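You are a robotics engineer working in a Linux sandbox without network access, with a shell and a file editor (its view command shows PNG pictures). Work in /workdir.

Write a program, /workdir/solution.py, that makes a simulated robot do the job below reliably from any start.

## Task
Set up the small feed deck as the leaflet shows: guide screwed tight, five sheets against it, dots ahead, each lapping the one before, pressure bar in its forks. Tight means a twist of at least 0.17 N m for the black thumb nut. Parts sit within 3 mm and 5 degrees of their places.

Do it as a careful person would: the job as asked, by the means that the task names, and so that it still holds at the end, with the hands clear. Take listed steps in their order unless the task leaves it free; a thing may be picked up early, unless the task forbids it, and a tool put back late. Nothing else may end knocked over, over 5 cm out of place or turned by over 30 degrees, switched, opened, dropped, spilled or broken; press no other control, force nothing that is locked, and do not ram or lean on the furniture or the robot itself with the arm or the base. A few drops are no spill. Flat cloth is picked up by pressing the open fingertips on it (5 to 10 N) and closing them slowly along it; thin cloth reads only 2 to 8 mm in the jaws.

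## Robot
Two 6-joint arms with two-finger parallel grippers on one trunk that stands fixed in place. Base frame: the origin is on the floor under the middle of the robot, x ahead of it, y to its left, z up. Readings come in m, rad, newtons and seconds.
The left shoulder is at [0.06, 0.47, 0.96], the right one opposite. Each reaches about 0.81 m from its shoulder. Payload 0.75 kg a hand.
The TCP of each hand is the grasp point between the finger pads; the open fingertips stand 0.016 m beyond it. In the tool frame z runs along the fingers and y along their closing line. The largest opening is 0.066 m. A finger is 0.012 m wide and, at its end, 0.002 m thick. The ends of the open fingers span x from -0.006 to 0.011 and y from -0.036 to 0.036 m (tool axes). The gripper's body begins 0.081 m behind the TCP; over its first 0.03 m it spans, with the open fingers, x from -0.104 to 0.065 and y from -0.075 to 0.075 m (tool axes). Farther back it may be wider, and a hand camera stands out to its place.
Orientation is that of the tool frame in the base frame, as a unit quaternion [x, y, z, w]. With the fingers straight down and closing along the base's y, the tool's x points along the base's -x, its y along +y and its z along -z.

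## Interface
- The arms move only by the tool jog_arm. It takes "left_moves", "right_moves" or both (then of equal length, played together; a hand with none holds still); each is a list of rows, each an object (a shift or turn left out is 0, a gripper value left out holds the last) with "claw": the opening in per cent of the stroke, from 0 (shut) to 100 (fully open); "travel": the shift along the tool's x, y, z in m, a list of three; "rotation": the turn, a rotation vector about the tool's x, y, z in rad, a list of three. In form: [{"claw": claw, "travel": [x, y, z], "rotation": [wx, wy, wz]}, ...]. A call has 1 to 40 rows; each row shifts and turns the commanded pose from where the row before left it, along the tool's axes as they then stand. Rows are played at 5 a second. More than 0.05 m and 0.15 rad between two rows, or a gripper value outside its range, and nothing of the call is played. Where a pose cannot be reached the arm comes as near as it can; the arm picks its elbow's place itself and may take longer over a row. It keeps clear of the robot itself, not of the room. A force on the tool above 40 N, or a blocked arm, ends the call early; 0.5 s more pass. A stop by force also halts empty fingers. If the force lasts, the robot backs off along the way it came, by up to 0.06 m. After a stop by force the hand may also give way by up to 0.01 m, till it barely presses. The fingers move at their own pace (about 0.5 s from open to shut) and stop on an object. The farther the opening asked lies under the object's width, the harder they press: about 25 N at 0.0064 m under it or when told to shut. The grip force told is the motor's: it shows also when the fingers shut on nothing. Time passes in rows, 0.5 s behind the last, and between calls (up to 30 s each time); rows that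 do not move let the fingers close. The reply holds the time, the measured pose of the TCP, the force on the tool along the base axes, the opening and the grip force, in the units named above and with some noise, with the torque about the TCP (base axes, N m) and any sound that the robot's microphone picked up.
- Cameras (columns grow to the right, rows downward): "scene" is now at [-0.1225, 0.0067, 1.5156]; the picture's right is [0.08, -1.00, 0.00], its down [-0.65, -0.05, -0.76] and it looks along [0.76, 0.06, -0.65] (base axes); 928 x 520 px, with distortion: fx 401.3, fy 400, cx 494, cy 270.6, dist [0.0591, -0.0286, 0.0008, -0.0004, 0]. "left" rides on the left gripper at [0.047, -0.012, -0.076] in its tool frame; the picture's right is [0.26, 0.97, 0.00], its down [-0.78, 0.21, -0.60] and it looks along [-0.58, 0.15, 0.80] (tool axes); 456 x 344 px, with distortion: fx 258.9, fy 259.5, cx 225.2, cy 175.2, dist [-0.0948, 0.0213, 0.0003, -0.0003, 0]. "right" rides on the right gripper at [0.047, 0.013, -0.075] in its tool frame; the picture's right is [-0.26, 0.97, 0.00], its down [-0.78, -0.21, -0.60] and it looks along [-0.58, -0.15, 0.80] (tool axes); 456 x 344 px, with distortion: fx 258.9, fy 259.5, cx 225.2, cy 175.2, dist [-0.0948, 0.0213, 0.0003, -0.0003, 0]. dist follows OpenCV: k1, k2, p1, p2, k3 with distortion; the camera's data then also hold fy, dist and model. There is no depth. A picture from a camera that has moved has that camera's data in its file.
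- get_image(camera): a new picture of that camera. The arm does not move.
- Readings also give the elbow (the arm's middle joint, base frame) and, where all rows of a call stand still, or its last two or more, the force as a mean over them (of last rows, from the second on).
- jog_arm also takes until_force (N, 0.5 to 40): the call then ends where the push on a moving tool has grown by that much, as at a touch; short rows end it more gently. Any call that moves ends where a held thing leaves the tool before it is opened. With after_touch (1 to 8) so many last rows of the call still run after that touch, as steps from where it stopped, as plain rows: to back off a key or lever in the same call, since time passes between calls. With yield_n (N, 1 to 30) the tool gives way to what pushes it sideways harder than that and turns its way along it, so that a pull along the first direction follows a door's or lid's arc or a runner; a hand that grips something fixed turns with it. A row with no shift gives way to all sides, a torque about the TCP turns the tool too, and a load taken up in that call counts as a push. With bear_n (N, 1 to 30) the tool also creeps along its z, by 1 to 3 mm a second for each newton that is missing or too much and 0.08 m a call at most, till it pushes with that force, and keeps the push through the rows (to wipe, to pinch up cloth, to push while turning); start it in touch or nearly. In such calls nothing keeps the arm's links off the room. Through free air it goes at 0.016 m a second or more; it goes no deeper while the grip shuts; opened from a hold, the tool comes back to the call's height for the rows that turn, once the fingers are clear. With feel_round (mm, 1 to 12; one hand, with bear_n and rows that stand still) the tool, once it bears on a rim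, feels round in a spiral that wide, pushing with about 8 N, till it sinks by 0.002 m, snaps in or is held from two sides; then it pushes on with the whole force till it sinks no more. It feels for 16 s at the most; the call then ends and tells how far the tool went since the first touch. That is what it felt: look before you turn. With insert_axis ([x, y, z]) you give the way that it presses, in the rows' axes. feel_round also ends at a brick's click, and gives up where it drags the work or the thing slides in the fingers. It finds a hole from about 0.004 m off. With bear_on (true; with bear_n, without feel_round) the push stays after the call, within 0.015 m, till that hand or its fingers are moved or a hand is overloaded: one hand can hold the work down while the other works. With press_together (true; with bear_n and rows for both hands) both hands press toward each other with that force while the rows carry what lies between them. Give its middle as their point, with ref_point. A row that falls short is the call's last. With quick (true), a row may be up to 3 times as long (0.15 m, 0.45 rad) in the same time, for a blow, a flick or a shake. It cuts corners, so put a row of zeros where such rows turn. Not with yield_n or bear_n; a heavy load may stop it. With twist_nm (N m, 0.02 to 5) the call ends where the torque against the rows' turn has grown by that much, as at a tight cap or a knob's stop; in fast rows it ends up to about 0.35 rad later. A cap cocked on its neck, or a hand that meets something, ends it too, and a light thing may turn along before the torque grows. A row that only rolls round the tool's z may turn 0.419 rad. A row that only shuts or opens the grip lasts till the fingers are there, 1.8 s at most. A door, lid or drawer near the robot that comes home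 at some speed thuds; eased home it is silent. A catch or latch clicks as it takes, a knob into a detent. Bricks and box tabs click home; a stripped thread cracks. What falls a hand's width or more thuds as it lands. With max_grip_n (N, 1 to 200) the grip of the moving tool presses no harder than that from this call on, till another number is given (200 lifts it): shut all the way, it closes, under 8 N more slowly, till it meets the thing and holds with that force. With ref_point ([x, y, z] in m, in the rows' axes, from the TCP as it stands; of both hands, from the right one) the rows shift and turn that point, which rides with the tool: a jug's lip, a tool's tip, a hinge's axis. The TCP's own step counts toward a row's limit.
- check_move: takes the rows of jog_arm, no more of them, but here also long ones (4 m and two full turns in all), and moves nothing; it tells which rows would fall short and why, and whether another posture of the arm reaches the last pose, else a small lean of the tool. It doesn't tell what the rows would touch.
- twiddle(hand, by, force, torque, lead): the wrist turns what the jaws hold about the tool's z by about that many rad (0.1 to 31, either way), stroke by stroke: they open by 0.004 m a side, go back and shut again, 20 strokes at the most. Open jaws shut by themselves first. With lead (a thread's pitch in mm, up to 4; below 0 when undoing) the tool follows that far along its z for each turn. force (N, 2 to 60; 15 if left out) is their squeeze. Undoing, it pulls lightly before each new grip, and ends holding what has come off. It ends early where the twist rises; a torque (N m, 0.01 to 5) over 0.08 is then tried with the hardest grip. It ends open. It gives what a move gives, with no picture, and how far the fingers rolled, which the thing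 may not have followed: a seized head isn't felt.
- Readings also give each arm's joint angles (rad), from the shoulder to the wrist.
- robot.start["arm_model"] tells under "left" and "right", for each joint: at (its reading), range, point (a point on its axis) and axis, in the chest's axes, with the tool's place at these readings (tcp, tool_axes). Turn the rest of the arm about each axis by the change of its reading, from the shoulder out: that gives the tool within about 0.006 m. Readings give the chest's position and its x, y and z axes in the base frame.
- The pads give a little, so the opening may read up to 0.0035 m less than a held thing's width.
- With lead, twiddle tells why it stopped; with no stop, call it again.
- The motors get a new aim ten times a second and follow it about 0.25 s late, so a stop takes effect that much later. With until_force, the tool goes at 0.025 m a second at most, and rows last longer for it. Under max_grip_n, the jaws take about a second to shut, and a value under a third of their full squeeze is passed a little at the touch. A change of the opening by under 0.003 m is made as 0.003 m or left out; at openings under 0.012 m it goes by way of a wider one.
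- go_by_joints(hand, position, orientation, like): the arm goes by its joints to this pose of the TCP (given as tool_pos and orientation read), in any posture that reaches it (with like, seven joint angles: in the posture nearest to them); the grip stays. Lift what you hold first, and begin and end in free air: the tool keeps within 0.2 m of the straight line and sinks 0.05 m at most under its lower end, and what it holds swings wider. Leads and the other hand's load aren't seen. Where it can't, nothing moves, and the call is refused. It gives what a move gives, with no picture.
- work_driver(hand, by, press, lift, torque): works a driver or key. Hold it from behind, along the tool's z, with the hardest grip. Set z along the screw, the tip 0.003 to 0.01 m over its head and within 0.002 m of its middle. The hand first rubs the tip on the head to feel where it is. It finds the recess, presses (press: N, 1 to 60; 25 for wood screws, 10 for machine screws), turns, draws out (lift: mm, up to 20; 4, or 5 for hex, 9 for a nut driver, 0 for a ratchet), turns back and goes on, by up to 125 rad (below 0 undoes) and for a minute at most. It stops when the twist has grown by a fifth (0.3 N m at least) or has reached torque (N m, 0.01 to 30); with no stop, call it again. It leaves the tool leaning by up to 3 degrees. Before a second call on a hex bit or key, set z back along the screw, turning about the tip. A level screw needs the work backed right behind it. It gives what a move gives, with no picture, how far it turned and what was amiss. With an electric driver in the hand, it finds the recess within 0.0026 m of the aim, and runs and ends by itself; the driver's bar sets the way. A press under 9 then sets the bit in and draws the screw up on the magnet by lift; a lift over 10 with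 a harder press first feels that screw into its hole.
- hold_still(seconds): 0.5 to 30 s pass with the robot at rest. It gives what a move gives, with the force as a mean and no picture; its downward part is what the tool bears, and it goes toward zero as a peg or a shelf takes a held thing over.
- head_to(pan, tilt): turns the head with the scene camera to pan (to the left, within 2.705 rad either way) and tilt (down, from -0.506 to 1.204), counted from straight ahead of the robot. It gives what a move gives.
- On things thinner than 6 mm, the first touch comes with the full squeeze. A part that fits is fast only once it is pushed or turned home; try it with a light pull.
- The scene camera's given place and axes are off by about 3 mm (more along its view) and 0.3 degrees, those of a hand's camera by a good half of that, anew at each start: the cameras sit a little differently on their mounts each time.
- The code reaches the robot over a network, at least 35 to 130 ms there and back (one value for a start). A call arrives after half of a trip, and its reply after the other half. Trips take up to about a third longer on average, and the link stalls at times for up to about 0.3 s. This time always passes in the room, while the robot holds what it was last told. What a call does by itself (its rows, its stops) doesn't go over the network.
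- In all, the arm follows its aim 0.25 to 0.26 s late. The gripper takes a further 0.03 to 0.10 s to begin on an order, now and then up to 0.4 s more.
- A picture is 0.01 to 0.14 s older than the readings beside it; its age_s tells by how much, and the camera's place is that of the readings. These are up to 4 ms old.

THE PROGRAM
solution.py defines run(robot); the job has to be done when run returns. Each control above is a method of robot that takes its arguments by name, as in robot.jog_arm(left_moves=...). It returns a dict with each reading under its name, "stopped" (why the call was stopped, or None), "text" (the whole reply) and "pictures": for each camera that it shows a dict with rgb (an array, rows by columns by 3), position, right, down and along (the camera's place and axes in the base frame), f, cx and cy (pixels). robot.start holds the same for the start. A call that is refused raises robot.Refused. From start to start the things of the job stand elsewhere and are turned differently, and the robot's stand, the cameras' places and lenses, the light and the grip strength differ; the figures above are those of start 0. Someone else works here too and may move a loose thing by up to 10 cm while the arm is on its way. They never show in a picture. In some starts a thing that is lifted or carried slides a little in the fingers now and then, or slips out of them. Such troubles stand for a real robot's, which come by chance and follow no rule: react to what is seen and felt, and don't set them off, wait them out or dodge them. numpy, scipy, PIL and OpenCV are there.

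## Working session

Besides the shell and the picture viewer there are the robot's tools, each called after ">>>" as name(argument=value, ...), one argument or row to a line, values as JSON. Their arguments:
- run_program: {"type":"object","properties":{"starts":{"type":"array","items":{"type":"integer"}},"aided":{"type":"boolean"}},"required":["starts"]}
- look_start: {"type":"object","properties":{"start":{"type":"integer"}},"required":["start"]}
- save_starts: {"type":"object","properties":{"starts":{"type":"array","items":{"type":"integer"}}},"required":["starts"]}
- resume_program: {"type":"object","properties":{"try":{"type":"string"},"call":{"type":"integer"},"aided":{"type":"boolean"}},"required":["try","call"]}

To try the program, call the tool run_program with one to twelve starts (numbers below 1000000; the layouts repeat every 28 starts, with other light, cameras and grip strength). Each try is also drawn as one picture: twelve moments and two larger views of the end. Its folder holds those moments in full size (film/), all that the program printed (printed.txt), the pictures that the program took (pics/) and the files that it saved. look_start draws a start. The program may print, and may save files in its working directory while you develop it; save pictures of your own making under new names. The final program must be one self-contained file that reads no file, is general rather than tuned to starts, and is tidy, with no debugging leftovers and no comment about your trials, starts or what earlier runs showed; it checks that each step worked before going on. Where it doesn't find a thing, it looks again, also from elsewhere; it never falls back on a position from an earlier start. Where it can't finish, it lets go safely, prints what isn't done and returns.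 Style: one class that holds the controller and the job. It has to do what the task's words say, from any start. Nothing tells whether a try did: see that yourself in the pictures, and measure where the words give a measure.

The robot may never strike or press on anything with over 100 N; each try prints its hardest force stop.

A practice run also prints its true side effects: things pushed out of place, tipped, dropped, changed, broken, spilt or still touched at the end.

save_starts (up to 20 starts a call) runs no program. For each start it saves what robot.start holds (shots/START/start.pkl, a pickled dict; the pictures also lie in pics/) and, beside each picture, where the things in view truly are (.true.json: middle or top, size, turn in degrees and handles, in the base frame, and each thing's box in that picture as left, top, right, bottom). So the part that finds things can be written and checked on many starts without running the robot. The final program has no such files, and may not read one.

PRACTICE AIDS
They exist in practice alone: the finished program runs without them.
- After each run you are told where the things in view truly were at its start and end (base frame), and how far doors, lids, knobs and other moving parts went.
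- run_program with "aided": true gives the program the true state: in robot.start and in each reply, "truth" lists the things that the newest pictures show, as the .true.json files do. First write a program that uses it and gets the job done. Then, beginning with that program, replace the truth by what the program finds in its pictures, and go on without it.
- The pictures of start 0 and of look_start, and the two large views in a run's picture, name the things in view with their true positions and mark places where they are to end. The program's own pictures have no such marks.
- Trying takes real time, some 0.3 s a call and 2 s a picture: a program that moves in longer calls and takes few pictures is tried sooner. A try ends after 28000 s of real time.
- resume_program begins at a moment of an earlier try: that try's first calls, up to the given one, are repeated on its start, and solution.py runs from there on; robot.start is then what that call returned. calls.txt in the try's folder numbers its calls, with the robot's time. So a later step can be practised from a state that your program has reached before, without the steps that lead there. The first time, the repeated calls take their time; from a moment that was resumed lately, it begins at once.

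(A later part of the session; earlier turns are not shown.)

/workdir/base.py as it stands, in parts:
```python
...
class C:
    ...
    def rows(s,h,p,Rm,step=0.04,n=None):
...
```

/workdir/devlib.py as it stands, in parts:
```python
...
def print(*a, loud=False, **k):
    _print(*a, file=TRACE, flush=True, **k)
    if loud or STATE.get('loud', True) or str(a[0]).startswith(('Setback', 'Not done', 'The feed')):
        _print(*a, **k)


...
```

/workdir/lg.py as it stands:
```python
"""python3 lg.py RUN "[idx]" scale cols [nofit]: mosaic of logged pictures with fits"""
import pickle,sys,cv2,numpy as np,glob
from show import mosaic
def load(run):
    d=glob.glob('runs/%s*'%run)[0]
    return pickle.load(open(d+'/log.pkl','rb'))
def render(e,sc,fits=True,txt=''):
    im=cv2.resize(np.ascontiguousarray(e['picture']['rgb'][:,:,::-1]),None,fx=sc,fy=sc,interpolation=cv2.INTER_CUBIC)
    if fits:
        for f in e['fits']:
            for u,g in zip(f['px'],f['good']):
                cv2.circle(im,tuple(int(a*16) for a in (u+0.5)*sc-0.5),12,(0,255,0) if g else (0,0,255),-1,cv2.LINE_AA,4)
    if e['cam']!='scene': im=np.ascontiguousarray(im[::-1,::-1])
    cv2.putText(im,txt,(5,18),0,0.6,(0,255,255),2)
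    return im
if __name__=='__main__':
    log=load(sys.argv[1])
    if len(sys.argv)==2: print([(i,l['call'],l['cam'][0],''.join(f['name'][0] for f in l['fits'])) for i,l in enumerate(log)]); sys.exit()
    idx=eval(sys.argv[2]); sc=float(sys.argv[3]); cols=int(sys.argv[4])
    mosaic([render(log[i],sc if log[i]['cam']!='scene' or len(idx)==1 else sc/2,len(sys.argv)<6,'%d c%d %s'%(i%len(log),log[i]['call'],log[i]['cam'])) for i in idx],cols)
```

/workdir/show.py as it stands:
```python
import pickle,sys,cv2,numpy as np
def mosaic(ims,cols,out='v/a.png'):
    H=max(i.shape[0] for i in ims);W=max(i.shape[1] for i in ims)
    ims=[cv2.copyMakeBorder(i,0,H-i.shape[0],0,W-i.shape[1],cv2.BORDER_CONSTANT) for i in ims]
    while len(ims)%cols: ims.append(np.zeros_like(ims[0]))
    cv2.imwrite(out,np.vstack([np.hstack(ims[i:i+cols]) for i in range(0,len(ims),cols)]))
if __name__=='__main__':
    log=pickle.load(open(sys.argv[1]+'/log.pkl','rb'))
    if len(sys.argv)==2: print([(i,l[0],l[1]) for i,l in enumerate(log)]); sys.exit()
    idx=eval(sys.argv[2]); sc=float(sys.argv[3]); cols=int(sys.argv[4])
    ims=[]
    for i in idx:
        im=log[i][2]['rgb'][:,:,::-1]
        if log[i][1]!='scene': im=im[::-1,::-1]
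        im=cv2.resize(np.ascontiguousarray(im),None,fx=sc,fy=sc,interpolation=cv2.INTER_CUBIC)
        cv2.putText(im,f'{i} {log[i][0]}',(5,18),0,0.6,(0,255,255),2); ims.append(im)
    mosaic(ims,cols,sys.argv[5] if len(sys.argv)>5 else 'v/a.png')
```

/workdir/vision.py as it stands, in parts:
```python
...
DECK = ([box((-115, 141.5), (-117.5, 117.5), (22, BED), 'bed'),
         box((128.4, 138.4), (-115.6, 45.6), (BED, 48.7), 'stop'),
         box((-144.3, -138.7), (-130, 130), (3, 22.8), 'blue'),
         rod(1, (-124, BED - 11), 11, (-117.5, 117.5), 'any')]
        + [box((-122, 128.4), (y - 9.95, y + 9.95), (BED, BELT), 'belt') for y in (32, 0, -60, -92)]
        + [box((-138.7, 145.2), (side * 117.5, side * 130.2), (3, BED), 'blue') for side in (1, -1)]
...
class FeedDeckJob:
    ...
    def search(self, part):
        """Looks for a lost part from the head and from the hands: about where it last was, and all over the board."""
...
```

```bash
cd /workdir && grep -n "Setback\|#### step\|recognise True sheet\|push_sheet True" runs/041_start21/trace.txt | cut -c1-170 | tail -32; echo; awk '/step 11 /,0' runs/041_start8/trace.txt | grep -v "settle\|fit DECK" | cut -c1-170 | head -70
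```

```text
1:#### step 0 finding the deck and the parts
85:#### step 1 the guide on its studs
230:#### step 2 the far nut on its stud
344:#### step 3 the far nut tight
441:#### step 4 the near nut on its stud
512:#### step 5 the near nut tight
588:#### step 6 sheet 1
597:  [298-298] recognise True sheet [115.4  248.17   9.9   -0.49   0.3   -2.07] err [-0.5 -1.2 -1.2  0.   0.6 -3.  -3. ]
665:  [327-327] recognise True sheet [ 98.41 -29.83  41.28   0.1   -0.25 -90.21] err [ -0.9  -0.6  -0.6   0.    0.2 -91.  -91.2]
668:#### step 7 sheet 2
677:  [329-329] recognise True sheet [114.93 332.21   9.62  -0.18   0.04   0.9 ] err [ 0.6 -1.3 -0.9  0.   0.2  0.  -0.1]
744:  [359-359] recognise True sheet [ 55.48 -32.58  42.81   2.64  -2.83 -90.01] err [ -0.9  -0.5  -0.1   3.    3.5 -91.  -91. ]
751:  [361-361] recognise True sheet [ 55.38 -32.48  42.91   2.73  -2.76 -89.93] err [ -0.8  -0.6  -0.2   3.    3.5 -91.  -90.9]
753:Setback: the sheet does not lie at its place.
765:  [366-366] recognise True sheet [ 55.54 -32.54  42.8    2.62  -2.8  -90.  ] err [ -0.9  -0.6  -0.1   3.    3.5 -91.  -91. ]
772:  [368-368] recognise True sheet [ 55.36 -32.44  42.87   2.76  -2.74 -89.95] err [ -0.7  -0.7  -0.2   3.    3.5 -91.  -90.9]
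782:  [370-370] recognise True sheet [ 54.94 -32.6   42.78   2.57  -2.69 -89.81] err [ -0.3  -0.5  -0.1   3.    3.4 -91.  -90.8]
846:  [401-401] recognise True sheet [ 55.1  -29.8   42.89   2.71  -3.05 -90.3 ] err [ -0.5  -0.3  -0.2   3.    3.7 -91.  -91.3]
849:#### step 8 sheet 3
858:  [403-403] recognise True sheet [-64.72 274.05   9.33  -0.22  -0.05  -1.12] err [ 0.2 -1.1 -0.6  0.   0.2 -2.  -2.1]
910:  [424-424] recognise True sheet [ 10.13 -30.5   42.89   2.43  -2.85 -89.96] err [ -0.6  -0.3  -0.2   3.    3.4 -91.  -90.9]
913:#### step 9 sheet 4
922:  [426-426] recognise True sheet [-64.44 357.86   8.86  -0.25   0.08   0.97] err [-0.5 -0.9 -0.2  0.   0.3  0.   0. ]
981:  [451-451] recognise True sheet [-34.47 -31.43  42.92   2.53  -2.88 -90.06] err [ -0.9  -0.1  -0.2   3.    3.5 -91.  -91. ]
984:#### step 10 sheet 5
993:  [453-453] recognise True sheet [-64.56 189.67   9.51  -0.14   0.05   1.95] err [ 0.4 -0.7 -0.8  0.   0.1  1.   1. ]
1045:  [475-475] recognise True sheet [-79.86 -30.14  42.88   2.53  -2.82 -89.75] err [ -0.6  -0.2  -0.2   3.    3.4 -91.  -90.7]
1048:#### step 11 the pressure bar in its forks

#### step 11 the pressure bar in its forks
  [425-425] lies_at False bar [  26.61 -349.26   21.49  -13.21    0.02    0.09] err [-2.2  0.6  0.5  3.  13.2  1.   1.3]
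  [425-425] plan right cost 1.1 staged False grip [  29.46    0.      7.47   -0.   -152.     -0.  ] end [107.3   -0.    66.    12.56 -12.56 -89.36]
         steer 426 want [-1265,-763,284,6,482,-233] miss [1,-7,9,3,-10,-6] lead [1,-22,-1,0,-9,-3] way [-1,1,-1,1,1,-1] reach 408
         steer 427 want [628,1337,-939,2,136,668] miss [-6,7,-8,7,-1,0] lead [-7,-20,-11,0,3,-3] way [1,1,1,1,-1,1] reach 563
  [425-427] travel 
      pic 58 right fit BAR share 0.59 n 240 rms 0.46 step [-1.82  0.56  0.37 -0.01  0.53 -0.34] sd [0.06 0.11 0.2  2.   0.24 0.12]
      pic 58 right fit BAR share 0.50 n 204 rms 0.51 step [-1.96  0.33  0.89  0.01  0.6   1.23] sd [0.06 0.1  0.2  2.   0.2  0.13]
      pic 58 right fit BAR share 0.57 n 232 rms 0.45 step [ 0.2   0.04  0.13 -0.    0.08  0.16] sd [0.06 0.11 0.16 0.3  0.18 0.11]
  [428-428] recognise True bar [  24.88 -348.72   21.62  -13.21    0.09   -0.09] err [-0.4  0.1  0.4  3.  13.2  1.   1.1]
         steer 429 want [7,-38,181,-6,-139,1] miss [-4,15,-12,2,0,0] lead [-2,-26,-5,0,3,-3] way [1,-1,1,-1,-1,0] reach 540
         steer 430 want [3,-4,0,0,8,0] miss [-2,1,3,2,5,1] lead [1,-38,5,-2,3,-3] way [1,-1,0,0,1,0] reach 542
         steer 431 want [3,-2,0,-4,-7,0] miss [4,3,-3,-3,6,0] lead [3,-38,5,-2,0,-3] way [1,-1,0,-1,-1,0] reach 541
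         steer 432 want [-4,20,9,2,-42,-1] miss [1,-8,2,4,-5,0] lead [-1,-41,5,0,-6,-3] way [-1,1,1,1,-1,0] reach 539
         steer 433 want [0,7,8,-6,-12,0] miss [-2,-6,4,-2,-7,0] lead [-1,-35,3,-4,-2,-3] way [0,1,1,-1,-1,0] reach 538
         steer 434 want [1,5,-2,3,5,0] miss [-1,-3,4,3,-6,1] lead [-1,-30,0,-2,-1,-3] way [1,1,-1,1,1,0] reach 541
      pic 59 right fit BAR share 0.62 n 204 rms 0.49 step [-0.09 -0.11  0.78 -0.    0.23 -0.06] sd [0.03 0.09 0.13 0.3  0.16 0.1 ]
         held 437 bar err [-0.3 -0.8 -1.   3.  13.4  1.   1.2] w 7.0 z 43
         steer 437 want [0,-48,3,0,45,0] miss [0,12,-2,-1,0,-2] lead [-1,-28,-3,-5,4,-3] way [0,-1,1,0,1,0] reach 539
  [425-437] pick 
         held 438 bar err [ -1.6   0.   -1.2  29.   16.  -88.  -87.8] w 7.0 z 100
         steer 438 want [379,24,-240,215,-838,1713] miss [2,-2,-6,1,16,-13] lead [-1,-37,-1,-5,4,-3] way [1,1,1,1,-1,-1] reach 568
  [437-438] travel 
      pic 60 right fit BAR share 0.56 n 97 rms 0.57 step [ 0.16  0.35 -3.41 -2.82 -0.11 -0.44] sd [0.11 0.08 0.34 0.15 0.3  0.15]
      pic 60 right fit BAR share 0.54 n 95 rms 0.55 step [ 0.6   0.88 -6.08 -3.18 -0.12 -0.53] sd [0.11 0.08 0.31 0.15 0.3  0.14]
  [438-439] check_hold None held [104.61   2.87  95.37  10.28 -14.87 -88.46] w 7.0 F [0.2, 1.4, 1.1]
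         held 440 bar err [ -1.5  -0.7   3.7  29.   16.  -88.  -88.7] w 7.0 z 94
         steer 440 want [-16,-3,30,56,-33,-35] miss [-6,2,-12,-8,2,-6] lead [-2,-36,4,-6,-8,-3] way [-1,-1,1,1,-1,-1] reach 565
         held 441 bar err [ -1.2  -0.5   3.6  28.   14.9 -88.  -88.8] w 7.0 z 84
         steer 441 want [5,-4,19,14,-10,0] miss [1,6,7,-5,-1,3] lead [2,-37,13,1,-10,1] way [1,-1,1,1,-1,0] reach 563
         held 442 bar err [ -1.6  -1.    3.4  28.   15.1 -88.  -88.5] w 7.0 z 87
         steer 442 want [-3,-6,0,17,-15,-20] miss [0,6,0,-1,6,3] lead [1,-42,8,5,-9,1] way [-1,-1,0,1,-1,-1] reach 564
         held 443 bar err [ -1.4  -0.7   3.8  28.   15.1 -88.  -88.5] w 7.0 z 87
         steer 443 want [0,-6,0,1,-6,-4] miss [-2,4,3,5,2,-2] lead [1,-47,8,5,-14,-1] way [0,-1,0,0,-1,0] reach 564
         held 444 bar err [ -1.9  -0.2   3.8  29.   15.3 -88.  -88.5] w 7.0 z 87
         steer 444 want [0,0,0,0,0,0] miss [0,0,0,-5,-1,1] lead [-2,-36,4,-6,-8,-3] way [0,0,0,0,0,0] reach 564
  [439-444] lower False held [107.89  -1.09  87.22  11.5  -12.53 -89.06] w 7.0 F [1.0, 1.9, -1.2]
Setback: the bar is held up on its way down.
         held 445 bar err [ -1.8   0.    3.3  28.   15.3 -88.  -88.5] w 7.0 z 108
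         steer 445 want [0,-40,-27,-19,64,26] miss [-1,14,-4,-16,5,4] lead [-2,-36,4,-6,-8,-3] way [0,-1,-1,-1,1,1] reach 568
         held 446 bar err [ 1.  -0.2 -0.2  2.  12.7  1.   2. ] w 7.0 z 53
         steer 446 want [-361,-18,235,-256,822,-1671] miss [-6,-18,6,5,-14,-8] lead [-2,-47,7,2,-12,-7] way [-1,1,1,-1,-1,-1] reach 537
  [445-446] travel 
         held 447 bar err [ 0.7 -1.6 -4.1  2.  12.8  1.   1.2] w 7.0 z 42
         steer 447 want [6,19,22,-5,-34,8] miss [4,-2,-2,-2,-7,3] lead [2,-32,2,-2,-6,0] way [1,1,1,-1,-1,1] reach 534
         held 448 bar err [ 0.3 -1.2 -4.2  1.  12.9  1.   1.1] w 7.0 z 41
         steer 448 want [-4,7,-7,1,15,0] miss [0,1,-1,1,-3,-2] lead [-1,-31,3,0,-5,-3] way [-1,1,-1,0,1,0] reach 537
         held 449 bar err [ 0.5 -2.  -4.   1.  12.9  1.   0.9] w 7.0 z 35
         steer 449 want [0,10,0,0,-7,0] miss [-1,2,0,1,-3,3] lead [-1,-32,4,0,-2,-3] way [0,1,0,0,-1,0] reach 536
         held 450 bar err [-0.2 -1.6 -5.   1.  13.   1.   1. ] w 7.0 z 31
         steer 450 want [0,8,0,0,-6,0] miss [0,3,-5,-1,5,-2] lead [-1,-33,4,0,0,-3] way [0,1,0,0,-1,0] reach 536
         held 451 bar err [-0.3 -1.9 -4.3  1.  13.   1.   1. ] w 7.0 z 26
         steer 451 want [0,7,0,0,-8,0] miss [0,4,-4,1,3,0] lead [-1,-36,4,0,-4,-3] way [0,1,0,0,-1,0] reach 537
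         held 452 bar err [ 0.6 -1.1 -4.7  2.  12.8  1.   0.9] w 7.0 z 27
         steer 452 want [0,5,-2,0,0,0] miss [0,-2,-7,2,1,-1] lead [-1,-39,4,0,-6,-3] way [0,1,-1,0,0,0] reach 539
         held 453 bar err [-0.5 -1.7 -4.4  2.  12.9  1.   0.8] w 7.0 z 26
         steer 453 want [0,4,4,-2,2,0] miss [0,-2,-3,2,1,2] lead [-1,-38,9,0,-6,-3] way [0,1,1,-1,1,0] reach 536
  [446-453] lower True held [  26.03 -347.9    26.39  -12.92   -0.15   -0.43] w 7.0 F [-4.0, -1.7, 1.8]
         steer 455 want [0,-91,-4,0,95,0] miss [-1,-7,8,0,-2,0] lead [-1,-36,12,-2,-7,-3] way [0,-1,-1,0,1,0] reach 539
  [453-455] let_go 
  [444-455] free_hands 
         steer 456 want [-636,-1226,738,2,-34,-679] miss [12,-23,24,-1,-14,9] lead [-1,-30,5,-2,-6,-3] way [-1,-1,-1,1,1,-1] reach 403
  [458-458] lies_at False bar [  26.03 -347.9    26.39  -12.92   -0.15   -0.43] err [-0.5 -2.7 -4.4  5.  12.9  1.   0.8]
  [458-458] plan right cost 1.1 staged False grip [  29.46    0.      7.47   -0.   -152.     -0.  ] end [107.3   -0.    66.    12.56 -12.56 -89.36]
         steer 459 want [626,1346,-948,5,145,671] miss [-8,2,-16,5,-1,-7] lead [-11,-29,-15,-1,6,-10] way [1,1,1,1,-1,1] reach 563
  [458-459] travel 
      pic 62 right fit BAR share 0.60 n 251 rms 0.46 step [-0.02 -2.37 -4.31 -0.01  0.62  0.09] sd [0.06 0.12 0.23 2.   0.22 0.12]
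      pic 62 right fit BAR share 0.53 n 220 rms 0.52 step [-2.13 -1.91 -4.05 -0.06  1.24 -2.03] sd [0.06 0.12 0.22 2.   0.25 0.16]
      pic 62 right fit BAR share 0.59 n 251 rms 0.47 step [ 0.2   0.05  0.18 -0.    0.1   0.09] sd [0.06 0.11 0.17 0.3  0.17 0.11]
  [460-460] recognise True bar [  25.98 -350.39   21.68  -13.21    0.12   -0.22] err [-0.5 -0.3  0.3  5.  13.2  1.   1. ]
```

```bash
cd /workdir && python3 lg.py 041_start15 | cut -c1-1500; grep -n "nut" runs/041_start15/trace.txt | head -5; grep -n "nut\|step" runs/038_start15/trace.txt | grep -v "held\|fit" | sed -n 1,20p | cut -c1-160; python3 lg.py 041_start15 "[20,21,24,25,26,27,28,29,30]" 1.0 3
```

```text
[(0, 8, 's', 'DDDSSSSSSSSSSSSSSSSSSSSBBBBBGGGGGNNNNNNNNNN'), (1, 11, 'l', 'D'), (2, 14, 'l', 'D'), (3, 17, 'l', 'D'), (4, 20, 'l', 'D'), (5, 24, 'r', 'D'), (6, 27, 'r', 'D'), (7, 30, 'r', 'D'), (8, 33, 'r', 'D'), (9, 35, 'r', 'DGGG'), (10, 42, 'r', 'G'), (11, 48, 'r', 'DGG'), (12, 74, 'l', 'DFFF'), (13, 77, 'r', 'DNNN'), (14, 81, 'r', 'N'), (15, 87, 'r', 'DNN'), (16, 89, 'r', 'DNN'), (17, 105, 'l', 'DNN'), (18, 107, 'l', 'D'), (19, 153, 'l', 'DNNN'), (20, 156, 's', 'NNNNNNNNN'), (21, 158, 'r', 'DNNN'), (22, 161, 's', 'DDD'), (23, 163, 's', 'NNNNNNNNNNNNNNNNNNNNNNNNNNNNNNNNNNNNNNNNNNNNNNNNN'), (24, 165, 'r', 'DNNNNNNNNNNNNNNNNNNNNNNNNN'), (25, 167, 'r', 'DNNN'), (26, 170, 's', 'DDD'), (27, 172, 's', 'NNNNNNNNNNNNNNNNNNNNNNNNNNNNNNNNNNNNNNNNNNNNNNNNN'), (28, 174, 'r', 'DNNNNNNNNNNNNNNNNNNNNNNNNN'), (29, 176, 'r', 'DNNN'), (30, 178, 'r', 'DNNNNNNNNN'), (31, 180, 'r', 'DNNN'), (32, 182, 'r', 'DNNNNNNNNN'), (33, 185, 'l', 'DNNNNNNNNN'), (34, 187, 'l', 'DNNNNNNNNN'), (35, 189, 'l', 'DNNNNNNNNNNNNNNNNNNNNNNNNN'), (36, 191, 'l', 'DNNNNNNNNNNNNNNNNNNNNNNNNN'), (37, 194, 'r', 'DNNNNNNNNN'), (38, 196, 'r', 'DNNNNNNNNN'),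 (39, 199, 's', 'DDD'), (40, 201, 's', 'NNNNNNNNNNNNNNNNNNNNNNNNNNNNNNNNNNNNNNNNNNNNNNNN'), (41, 203, 'r', 'DNNNNNNNNNNNNNNNNNNNNNNNNN'), (42, 205, 'r', 'DNNNNNNNNN'), (43, 207, 'r', 'DNNNNNNNNN'), (44, 210, 'l', 'DNNNNNNNNN'), (45, 212, 'l', 'DNNNNNNNNN'), (46, 214, 'l', 'DNNNNNNNNNNNNNNNNNNNNNNNNN'), (47, 216, 'l', 'DNNNNNNNNNNNNNNNNNNNNNNNNN'), (48, 219, 'r', 'DNNNNNN
82:   nut None [  79.3  -263.26   -0.     -0.      0.02   -0.  ]
187:#### step 2 the far nut on its stud
188:  [74-74] lies_at False nut [  79.3  -263.26   -0.     -0.      0.02   -0.  ] err [  -1.9    0.1    0.     0.     0.  -162.     0.1]
197:  [77-77] recognise True nut [  78.02 -263.06   -0.14   -0.15    0.33   60.  ] err [  -0.7   -0.2    0.1    0.     0.3 -162.    60.1]
207:         held 85 nut err [  -1.    -1.6    0.7    0.     1.  -162.    60.7] w 23.3 z 24
1:#### step 0 finding the deck and the parts
65:   nut None [  79.31 -263.09    0.49   -0.      0.01    0.  ]
67:#### step 1 the guide on its studs
252:#### step 2 the far nut on its stud
258:  [142-143] inspect nut [  77.06 -263.53    0.31   -0.06    0.16   60.  ] est [ 452.92 -215.03  733.03] true [([0.455, -0.213, 0.743], -162.0, 0)]
293:  [165-166] inspect nut [46.7  89.75 45.92 -0.15  0.1   0.  ] est [421.7  138.18 778.63] true [([0.424, 0.14, 0.788], -165.0, 0)]
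294:  [164-166] confirm nut [46.7  89.75 45.92 -0.15  0.1   0.  ] est [421.7  138.18 778.63] true [([0.424, 0.14, 0.788], -165.0, 0)]
296:#### step 3 the far nut tight
328:  [224-225] inspect nut [47.32 90.18 39.64 -0.04  0.01 -0.  ] est [422.32 138.61 772.36] true [([0.424, 0.14, 0.782], -171.0, 0)]
329:  [223-225] confirm nut [47.32 90.18 39.64 -0.04  0.01 -0.  ] est [422.32 138.61 772.36] true [([0.424, 0.14, 0.782], -171.0, 0)]
331:#### step 4 the near nut on its stud
356:  [233-234] inspect nut [-164.36 -201.21    0.56   -0.03    0.      0.  ] est [ 211.34 -153.3   733.27] true [([0.213, -0.151, 0.743], 168.0, 0)]
391:  [257-258] inspect nut [-77.43  89.78  46.46   0.     0.01   0.  ] est [297.57 137.9  779.18] true [([0.299, 0.14, 0.788], 92.0, 0)]
392:  [256-258] confirm nut [-77.43  89.78  46.46   0.     0.01   0.  ] est [297.57 137.9  779.18] true [([0.299, 0.14, 0.788], 92.0, 0)]
394:#### step 5 the near nut tight
426:  [311-312] inspect nut [-77.93  90.08  39.82  -0.01   0.    -0.  ] est [297.07 138.2  772.54] true [([0.299, 0.14, 0.782], 85.0, 0)]
427:  [310-312] confirm nut [-77.93  90.08  39.82  -0.01   0.    -0.  ] est [297.07 138.2  772.54] true [([0.299, 0.14, 0.782], 85.0, 0)]
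429:#### step 6 sheet 1
479:#### step 7 sheet 2
526:#### step 8 sheet 3
```

View /workdir/v/a.png

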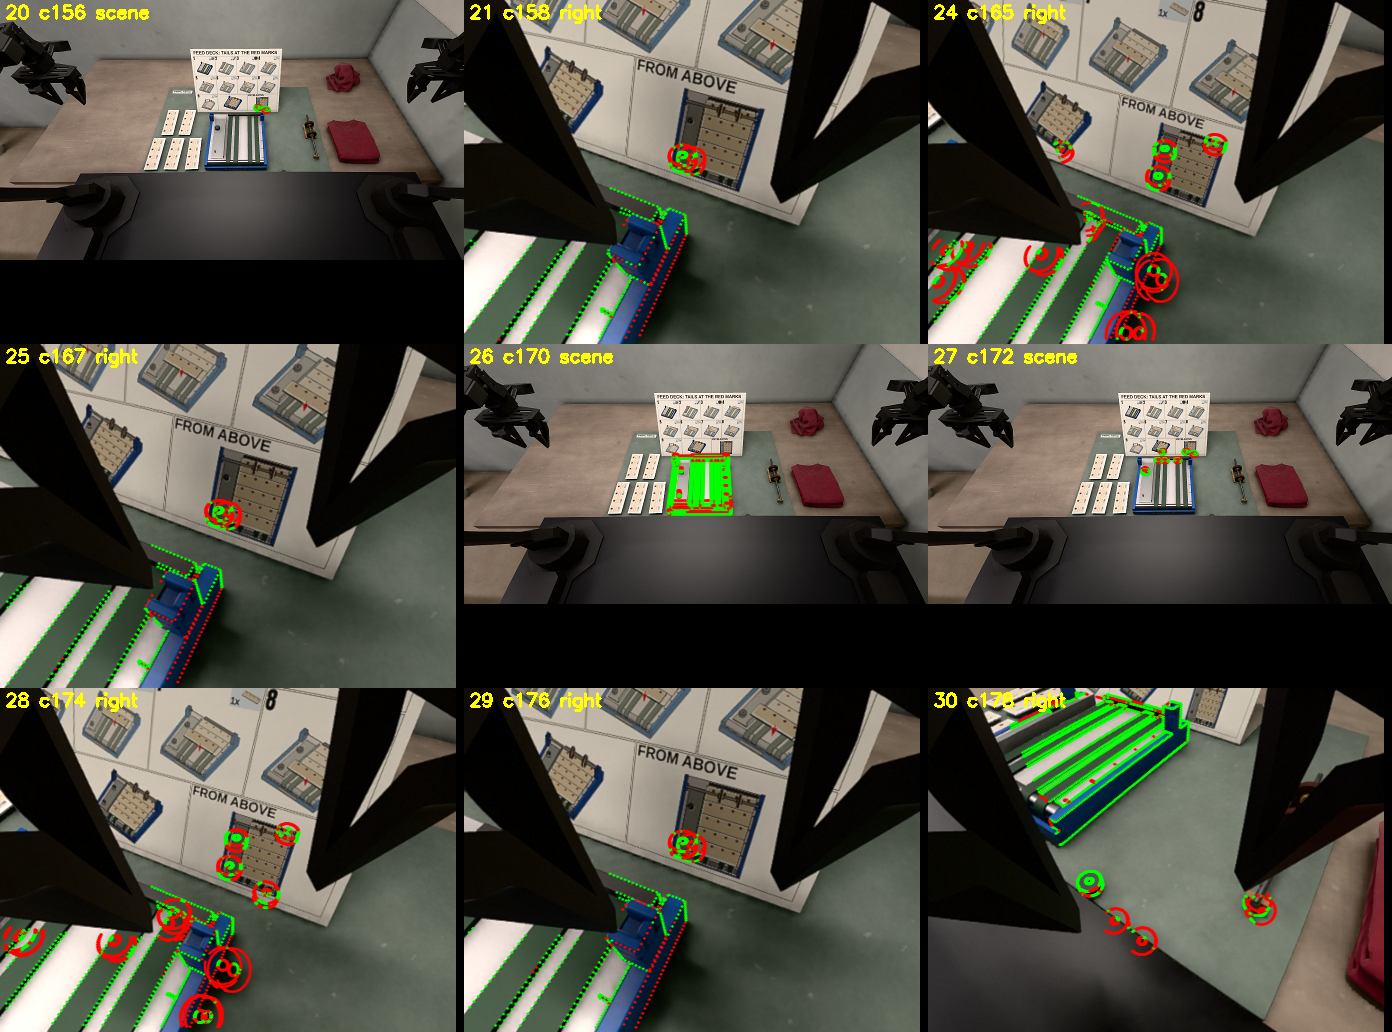

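```bash
cd /workdir && python3 - <<'E'
from lg import *
a=load('041_start15'); b=load('041_start8'); c=load('041_start18')
ims=[render(a[31],1.2,True,'15:31'),render(b[58],1.2,True,'8:58'),render(b[59],1.2,True,'8:59'),render(b[60],1.2,True,'8:60'),render(c[64],1.2,True,'18:64'),render(c[68],1.2,True,'18:68')]
mosaic(ims,3)
E
```

```text
(no output)
```

View /workdir/v/a.png

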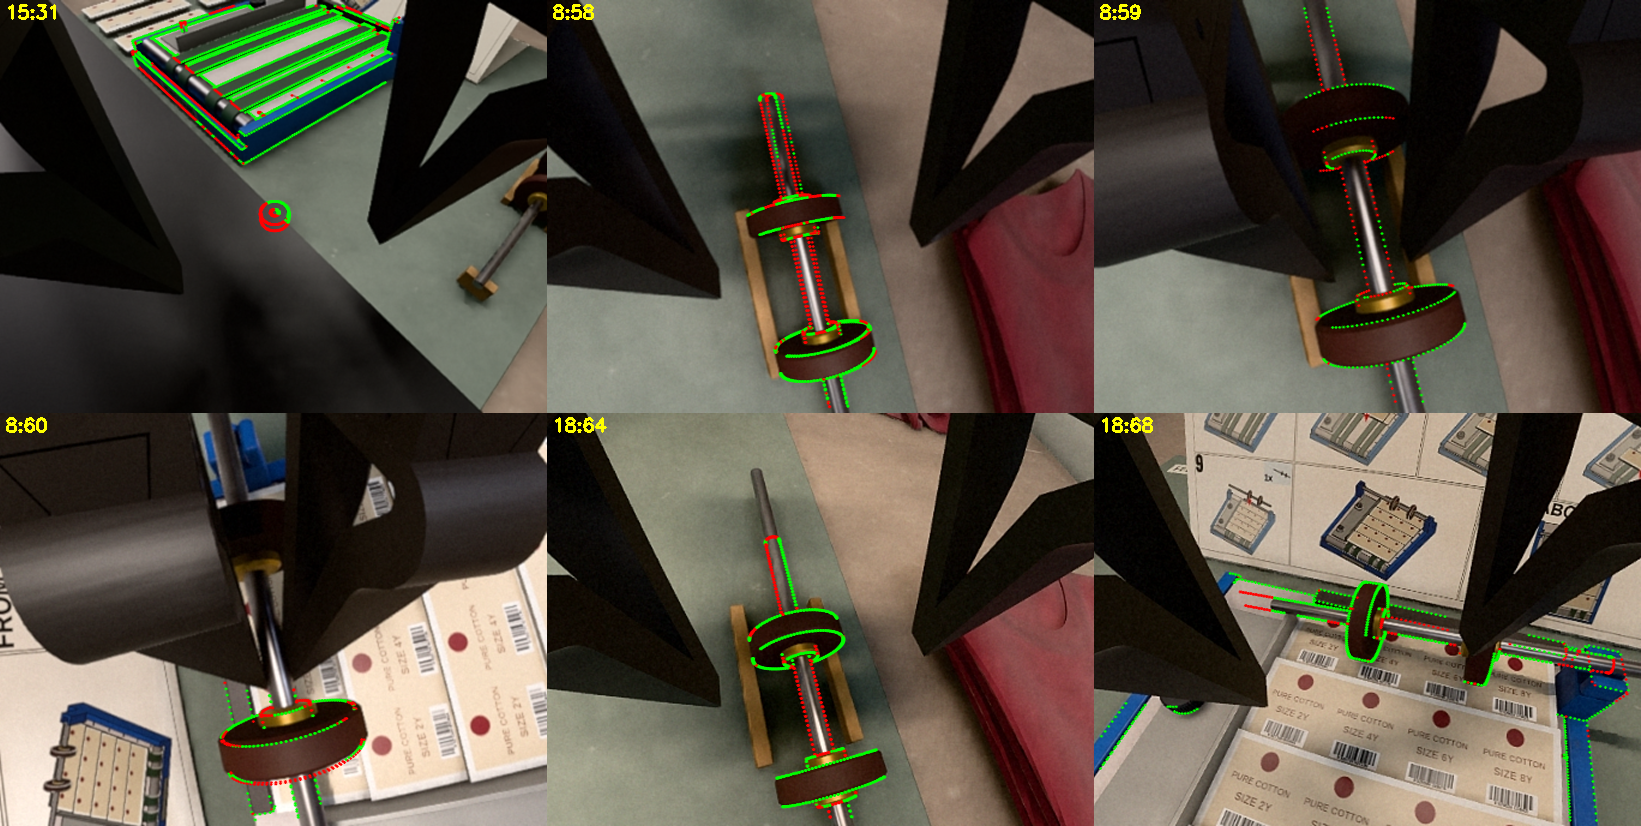

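```bash
cd /workdir && cat > sh.py <<'E'
"""python3 sh.py RUNPREFIX...: per sheet: measured miss, truth-minus-measured"""
import sys,re,glob,numpy as np
np.set_printoptions(suppress=True,precision=1,linewidth=200)
A=[]
for pre in sys.argv[1:]:
  for d in sorted(glob.glob('runs/%s*'%pre)):
    k=None; rows=[]
    for l in open(d+'/trace.txt'):
        m=re.match(r'#### step \d+ sheet (\d)',l)
        if m: k=int(m.group(1))-1
        elif l.startswith('####'): k=None
        m=re.search(r'lies_at (True|False) sheet \[(.*?)\](?: err \[(.*?)\])?',l)
        if m and k is not None:
            p=np.array(m.group(2).split(),float); miss=p[:2]-[100.3-45*k,-29.8]
            if np.abs(miss).max()<12:
                e=np.array(m.group(3).split(),float)[:2] if m.group(3) else np.zeros(2)
                rows.append('%d:%s%s'%(k,miss,'' if m.group(1)=='True' else 'X')); A.append(np.r_[miss,e])
    if rows: print(d[5:],' '.join(rows),'err',np.mean(A[-len(rows):],0)[2:])
A=np.array(A); print(len(A),'mean',A.mean(0),'sd',A.std(0))
E
python3 sh.py 041; awk '/step 7 /,/Setback/' runs/041_start21/trace.txt | grep -v "fit DECK" | tail -32 | cut -c1-150
```

```text
041_start12 0:[-0.5 -0.4] 1:[-0.6  0. ] 2:[ 0.  -0.3] 3:[-0.9 -0.1] 4:[-0.4 -0.1] err [-0.2  0.1]
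041_start18 0:[0.8 0. ] 1:[ 0.5 -0. ] 2:[ 1.1 -0. ] 3:[ 0.4 -0. ] 4:[ 0.5 -0.1] err [-0.4 -0.1]
041_start21 0:[-1.9 -0. ] 1:[ 0.1 -2.7]X 1:[ 0.2 -2.7]X 1:[-0.2  0. ] 2:[-0.2 -0.7] 3:[ 0.2 -1.6] 4:[-0.2 -0.3] err [-0.7 -0.4]
041_start8 0:[ 0.5 -1.5] 1:[ 1.1 -1.5] 2:[ 1.3 -0.9] 3:[0.2 0.2] 4:[1.3 0.1] err [-0.4  0.3]
22 mean [ 0.2 -0.6 -0.5 -0.1] sd [0.7 0.9 0.3 0.3]
         steer 349 want [-1,0,-7,6,2,-9] miss [0,2,-7,1,4,-3] lead [1,-25,-2,6,-11,-6] way [-1,0,-1,1,1,-1] reach 577
  [347-349] settle False [ 0.29 -0.81  1.26 -0.25 -0.35 -0.21]
  [347-349] lower True held [ 55.26 -32.68  49.85   6.61  -7.02 -90.  ] w 53.5 F [-8.2, 6.2, -0.4]
         held 350 sheet err [  0.3  -1.5  -1.1   8.    8.2 -91.  -91.1] w 53.5 z 46
         steer 350 want [-3,1,6,0,2,0] miss [4,4,-4,0,1,2] lead [1,-25,4,5,-14,-3] way [-1,1,1,0,1,0] reach 576
         held 351 sheet err [  0.1  -2.1  -0.7   8.    7.9 -91.  -91.2] w 53.5 z 45
         steer 351 want [-4,-2,0,0,3,0] miss [1,4,-3,5,1,-4] lead [-2,-26,7,5,-15,-3] way [-1,-1,0,0,1,0] reach 576
         held 352 sheet err [  0.5  -2.3  -0.8   8.    8.1 -91.  -90.9] w 53.5 z 46
         steer 352 want [-2,-2,0,-1,0,0] miss [1,-2,11,6,-11,-2] lead [-3,-30,7,4,-16,-3] way [-1,-1,0,0,0,0] reach 577
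         held 353 sheet err [  0.5  -1.4  -0.9   8.    8.1 -91.  -90.7] w 53.5 z 46
         steer 353 want [0,-3,0,-7,2,0] miss [-3,-1,8,6,-6,1] lead [-4,-29,4,2,-10,-3] way [0,-1,0,-1,1,0] reach 576
         held 354 sheet err [  0.6  -1.9  -0.9   8.    8.3 -91.  -91.3] w 53.5 z 46
         steer 354 want [3,-1,-4,-5,2,0] miss [0,0,3,-5,4,-3] lead [-4,-29,4,-3,-5,-3] way [1,-1,-1,-1,1,0] reach 576
         held 355 sheet err [  0.   -1.4  -1.1   8.    8.4 -91.  -91. ] w 53.5 z 47
         steer 355 want [0,0,-2,6,-5,0] miss [1,0,2,4,-4,1] lead [-4,-29,2,1,-8,-3] way [0,0,-1,1,-1,0] reach 576
  [349-355] settle True [-0.24 -0.81 -0.32 -0.32 -0.09 -0.02]
         steer 357 want [0,-64,-46,-18,106,33] miss [0,-2,14,0,-2,0] lead [-4,-29,0,-1,-5,-3] way [0,-1,-1,-1,1,1] reach 580
  [355-357] let_go 
         steer 358 want [107,56,-218,-253,501,1058] miss [-6,-12,8,-2,-4,2] lead [-4,-27,-11,-1,-3,-3] way [1,1,-1,-1,1,1] reach 596
  [357-358] travel 
      pic 42 left fit SHEET share 0.82 n 302 rms 0.29 step [ 0.17 -2.66  0.21 -0.22 -0.59 -0.13] sd [0.46 0.21 0.72 0.45 0.62 0.28]
      pic 42 left fit SHEET share 0.83 n 304 rms 0.30 step [-2.33 -0.14  0.14 -0.24 -0.63 -0.14] sd [0.46 0.21 0.72 0.45 0.62 0.28]
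      pic 42 left fit SHEET share 0.85 n 313 rms 0.35 step [-0.16 -0.02  0.21 -0.19 -0.17  0.09] sd [0.18 0.16 0.25 0.21 0.25 0.17]
  [359-359] recognise True sheet [ 55.48 -32.58  42.81   2.64  -2.83 -90.01] err [ -0.9  -0.5  -0.1   3.    3.5 -91.  -91. ]
         steer 360 want [56,5,5,5,-4,547] miss [3,17,-20,2,15,-3] lead [1,-18,-18,0,0,-5] way [1,1,1,1,-1,1] reach 595
  [359-360] travel 
      pic 43 left fit SHEET share 0.82 n 285 rms 0.20 step [-0.45  0.17  0.53  0.08 -0.03  0.07] sd [0.39 0.22 0.43 0.43 0.44 0.4 ]
      pic 43 left fit SHEET share 0.82 n 285 rms 0.20 step [-3.02  0.17  0.49  0.06 -0.05  0.06] sd [0.39 0.22 0.43 0.43 0.44 0.4 ]
      pic 43 left fit SHEET share 0.82 n 286 rms 0.24 step [-0.29 -0.01  0.3  -0.09 -0.19  0.01] sd [0.22 0.16 0.23 0.25 0.23 0.26]
  [361-361] recognise True sheet [ 55.38 -32.48  42.91   2.73  -2.76 -89.93] err [ -0.8  -0.6  -0.2   3.    3.5 -91.  -90.9]
  [357-361] lies_at False sheet [ 55.43 -32.53  42.86   2.69  -2.79 -89.97] err [ -0.8  -0.6  -0.2   3.    3.5 -91.  -90.9]
Setback: the sheet does not lie at its place.
```

```bash
cd /workdir && python3 - <<'E'
import re,glob,numpy as np,collections
S=collections.defaultdict(list)
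for d in sorted(glob.glob('runs/041*')):
    L=open(d+'/trace.txt').read().split('\n')
    for i,l in enumerate(L):
        m=re.search(r'recognise (True|False) (\w+) .* err \[(.*?)\]',l)
        if m:
            e=np.array(m.group(3).split(),float)
            f=[float(re.search(r'share (\S+)',x).group(1)) for x in L[i-3:i] if 'fit' in x and 'DECK' not in x]
            p=np.array(re.search(r'\[([^\]]*)\] err',l).group(1).split(),float)
            if np.abs(e[:3]).max()<4 and f: S[m.group(2),'deck' if p[2]>30 else 'board'].append(max(f))
for k,v in S.items(): print(k,len(v),np.sort(v)[:8],np.median(v))
E
grep -h "held\|inspect" runs/038_start16/trace.txt | head -3 | cut -c1-200; grep -n "Setback" runs/038_start*/trace.txt | cut -c1-140
```

```text
('guide', 'board') 7 [0.89 0.94 0.98 0.98 1.   1.   1.  ] 0.98
('guide', 'deck') 7 [0.88 0.9  0.9  0.91 0.93 0.93 0.98] 0.91
('nut', 'board') 10 [0.36 0.76 0.8  0.81 0.83 0.85 0.86 0.86] 0.84
('nut', 'deck') 20 [0.57 0.58 0.75 0.75 0.8  0.8  0.82 0.82] 0.84
('sheet', 'board') 20 [0.96 0.96 0.97 0.98 0.99 1.   1.   1.  ] 1.0
('sheet', 'deck') 32 [0.75 0.75 0.75 0.76 0.76 0.76 0.77 0.78] 0.83
('bar', 'board') 4 [0.59 0.6  0.69 0.72] 0.645
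('bar', 'deck') 3 [0.77 0.8  0.84] 0.8
  [34-35] inspect guide [  -3.77 -194.23   -0.3     0.      0.12    0.01] est [ 492.57 -143.59  733.26] true [([0.493, -0.144, 0.746], -89.0, 0)]
         held 46 guide err [ -0.7   0.7  -0.    1.    0.9 -88.    1.7] w 2.3 z 19
         held 47 guide err [ -0.4   1.  -12.9   1.    0.7 -88.    1.8] w 2.2 z 71
runs/038_start1/trace.txt:121:Setback: the guide is held up on its way down.
runs/038_start12/trace.txt:229:Setback: the nut was not between the fingers.
runs/038_start12/trace.txt:269:Setback: the nut was not between the fingers.
runs/038_start12/trace.txt:397:Setback: the nut was not between the fingers.
runs/038_start12/trace.txt:488:Setback: the sheet slipped out of the fingers.
runs/038_start12/trace.txt:523:Setback: the sheet slipped out of the fingers.
runs/038_start12/trace.txt:568:Setback: the sheet is held up on its way down.
runs/038_start12/trace.txt:763:Setback: the sheet slipped out of the fingers.
runs/038_start12/trace.txt:926:Setback: the sheet slipped out of the fingers.
runs/038_start12/trace.txt:988:Setback: the sheet is not where it should be.
runs/038_start12/trace.txt:1019:Setback: the sheet was not between the fingers.
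runs/038_start12/trace.txt:1050:Setback: the sheet was not between the fingers.
runs/038_start12/trace.txt:1081:Setback: the sheet was not between the fingers.
runs/038_start15/trace.txt:113:Setback: the guide slipped out of the fingers.
runs/038_start15/trace.txt:595:Setback: the sheet slipped out of the fingers.
runs/038_start15/trace.txt:721:Setback: the bar slipped out of the fingers.
runs/038_start15/trace.txt:748:Setback: the bar slipped out of the fingers.
runs/038_start16/trace.txt:100:Setback: the guide is held up on its way down.
runs/038_start16/trace.txt:117:Setback: the guide is held up on its way down.
runs/038_start16/trace.txt:134:Setback: the guide is held up on its way down.
runs/038_start16/trace.txt:152:Setback: the guide is held up on its way down.
runs/038_start16/trace.txt:169:Setback: the guide is held up on its way down.
runs/038_start16/trace.txt:185:Setback: the guide is held up on its way down.
runs/038_start16/trace.txt:206:Setback: the guide is held up on its way down.
runs/038_start16/trace.txt:227:Setback: the guide is held up on its way down.
runs/038_start16/trace.txt:247:Setback: the guide is held up on its way down.
runs/038_start16/trace.txt:268:Setback: the guide is held up on its way down.
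runs/038_start21/trace.txt:223:Setback: the guide is held up on its way down.
runs/038_start21/trace.txt:433:Setback: the holes of the guide did not find the studs.
runs/038_start21/trace.txt:632:Setback: the holes of the guide did not find the studs.
runs/038_start21/trace.txt:827:Setback: the holes of the guide did not find the studs.
runs/038_start21/trace.txt:1025:Setback: the holes of the guide did not find the studs.
runs/038_start23/trace.txt:252:Setback: the nut is not where it should be.
runs/038_start9/trace.txt:134:Setback: the guide lies 10.6 mm off its place.
```

```bash
cd /workdir && python3 - <<'E'
import re,glob,numpy as np,collections
S=collections.defaultdict(list); C=collections.defaultdict(list)
for d in sorted(glob.glob('runs/041*')):
    L=open(d+'/trace.txt').read().split('\n')
    for i,l in enumerate(L):
        if 'check_hold' in l and 'fit DECK' in L[i-3]:
            k=re.search(r'fit (\w+)',L[i-1]).group(1); m=re.search(r'share (\S+) n (\d+)',L[i-3])
            S[k].append((float(m.group(1)),int(m.group(2))))
        m=re.search(r'pic (\d+) \w+ fit (\w+) share (\S+) n (\d+)',l)
        if m and m.group(2)!='DECK' and sum(('pic %s '%m.group(1)) in x for x in L[i-3:i+4])==1:
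            C[m.group(2)].append((float(m.group(3)),int(m.group(4))))
for k,v in S.items(): print('hold',k,len(v),sorted(v)[:6])
for k,v in C.items(): print('close',k,len(v),sorted(v)[:8],'min n',sorted(x[1] for x in v)[:5])
E
```

```text
hold GUIDE 9 [(0.83, 313), (0.93, 245), (0.96, 356), (0.97, 340), (0.97, 492), (0.98, 294)]
hold NUT 20 [(0.68, 121), (0.68, 153), (0.69, 131), (0.71, 132), (0.72, 177), (0.76, 272)]
hold SHEET 49 [(0.65, 182), (0.66, 63), (0.68, 188), (0.69, 109), (0.7, 178), (0.7, 243)]
hold BAR 25 [(0.0, 0), (0.54, 15), (0.59, 22), (0.61, 20), (0.61, 20), (0.64, 18)]
close GUIDE 9 [(0.38, 28), (0.78, 66), (0.78, 77), (0.88, 113), (0.9, 87), (0.91, 106), (0.92, 109), (1.0, 112)] min n [28, 66, 77, 87, 106]
close NUT 11 [(0.61, 82), (0.68, 93), (0.69, 98), (0.71, 96), (0.76, 103), (0.76, 109), (0.77, 113), (0.79, 108)] min n [82, 93, 96, 98, 103]
close SHEET 28 [(0.76, 151), (0.76, 151), (0.76, 210), (0.77, 152), (0.81, 198), (0.83, 182), (0.86, 203), (0.87, 335)] min n [151, 151, 152, 182, 198]
close BAR 13 [(0.59, 186), (0.6, 196), (0.61, 186), (0.62, 204), (0.64, 175), (0.67, 205), (0.68, 214), (0.7, 222)] min n [175, 186, 186, 196, 204]
```

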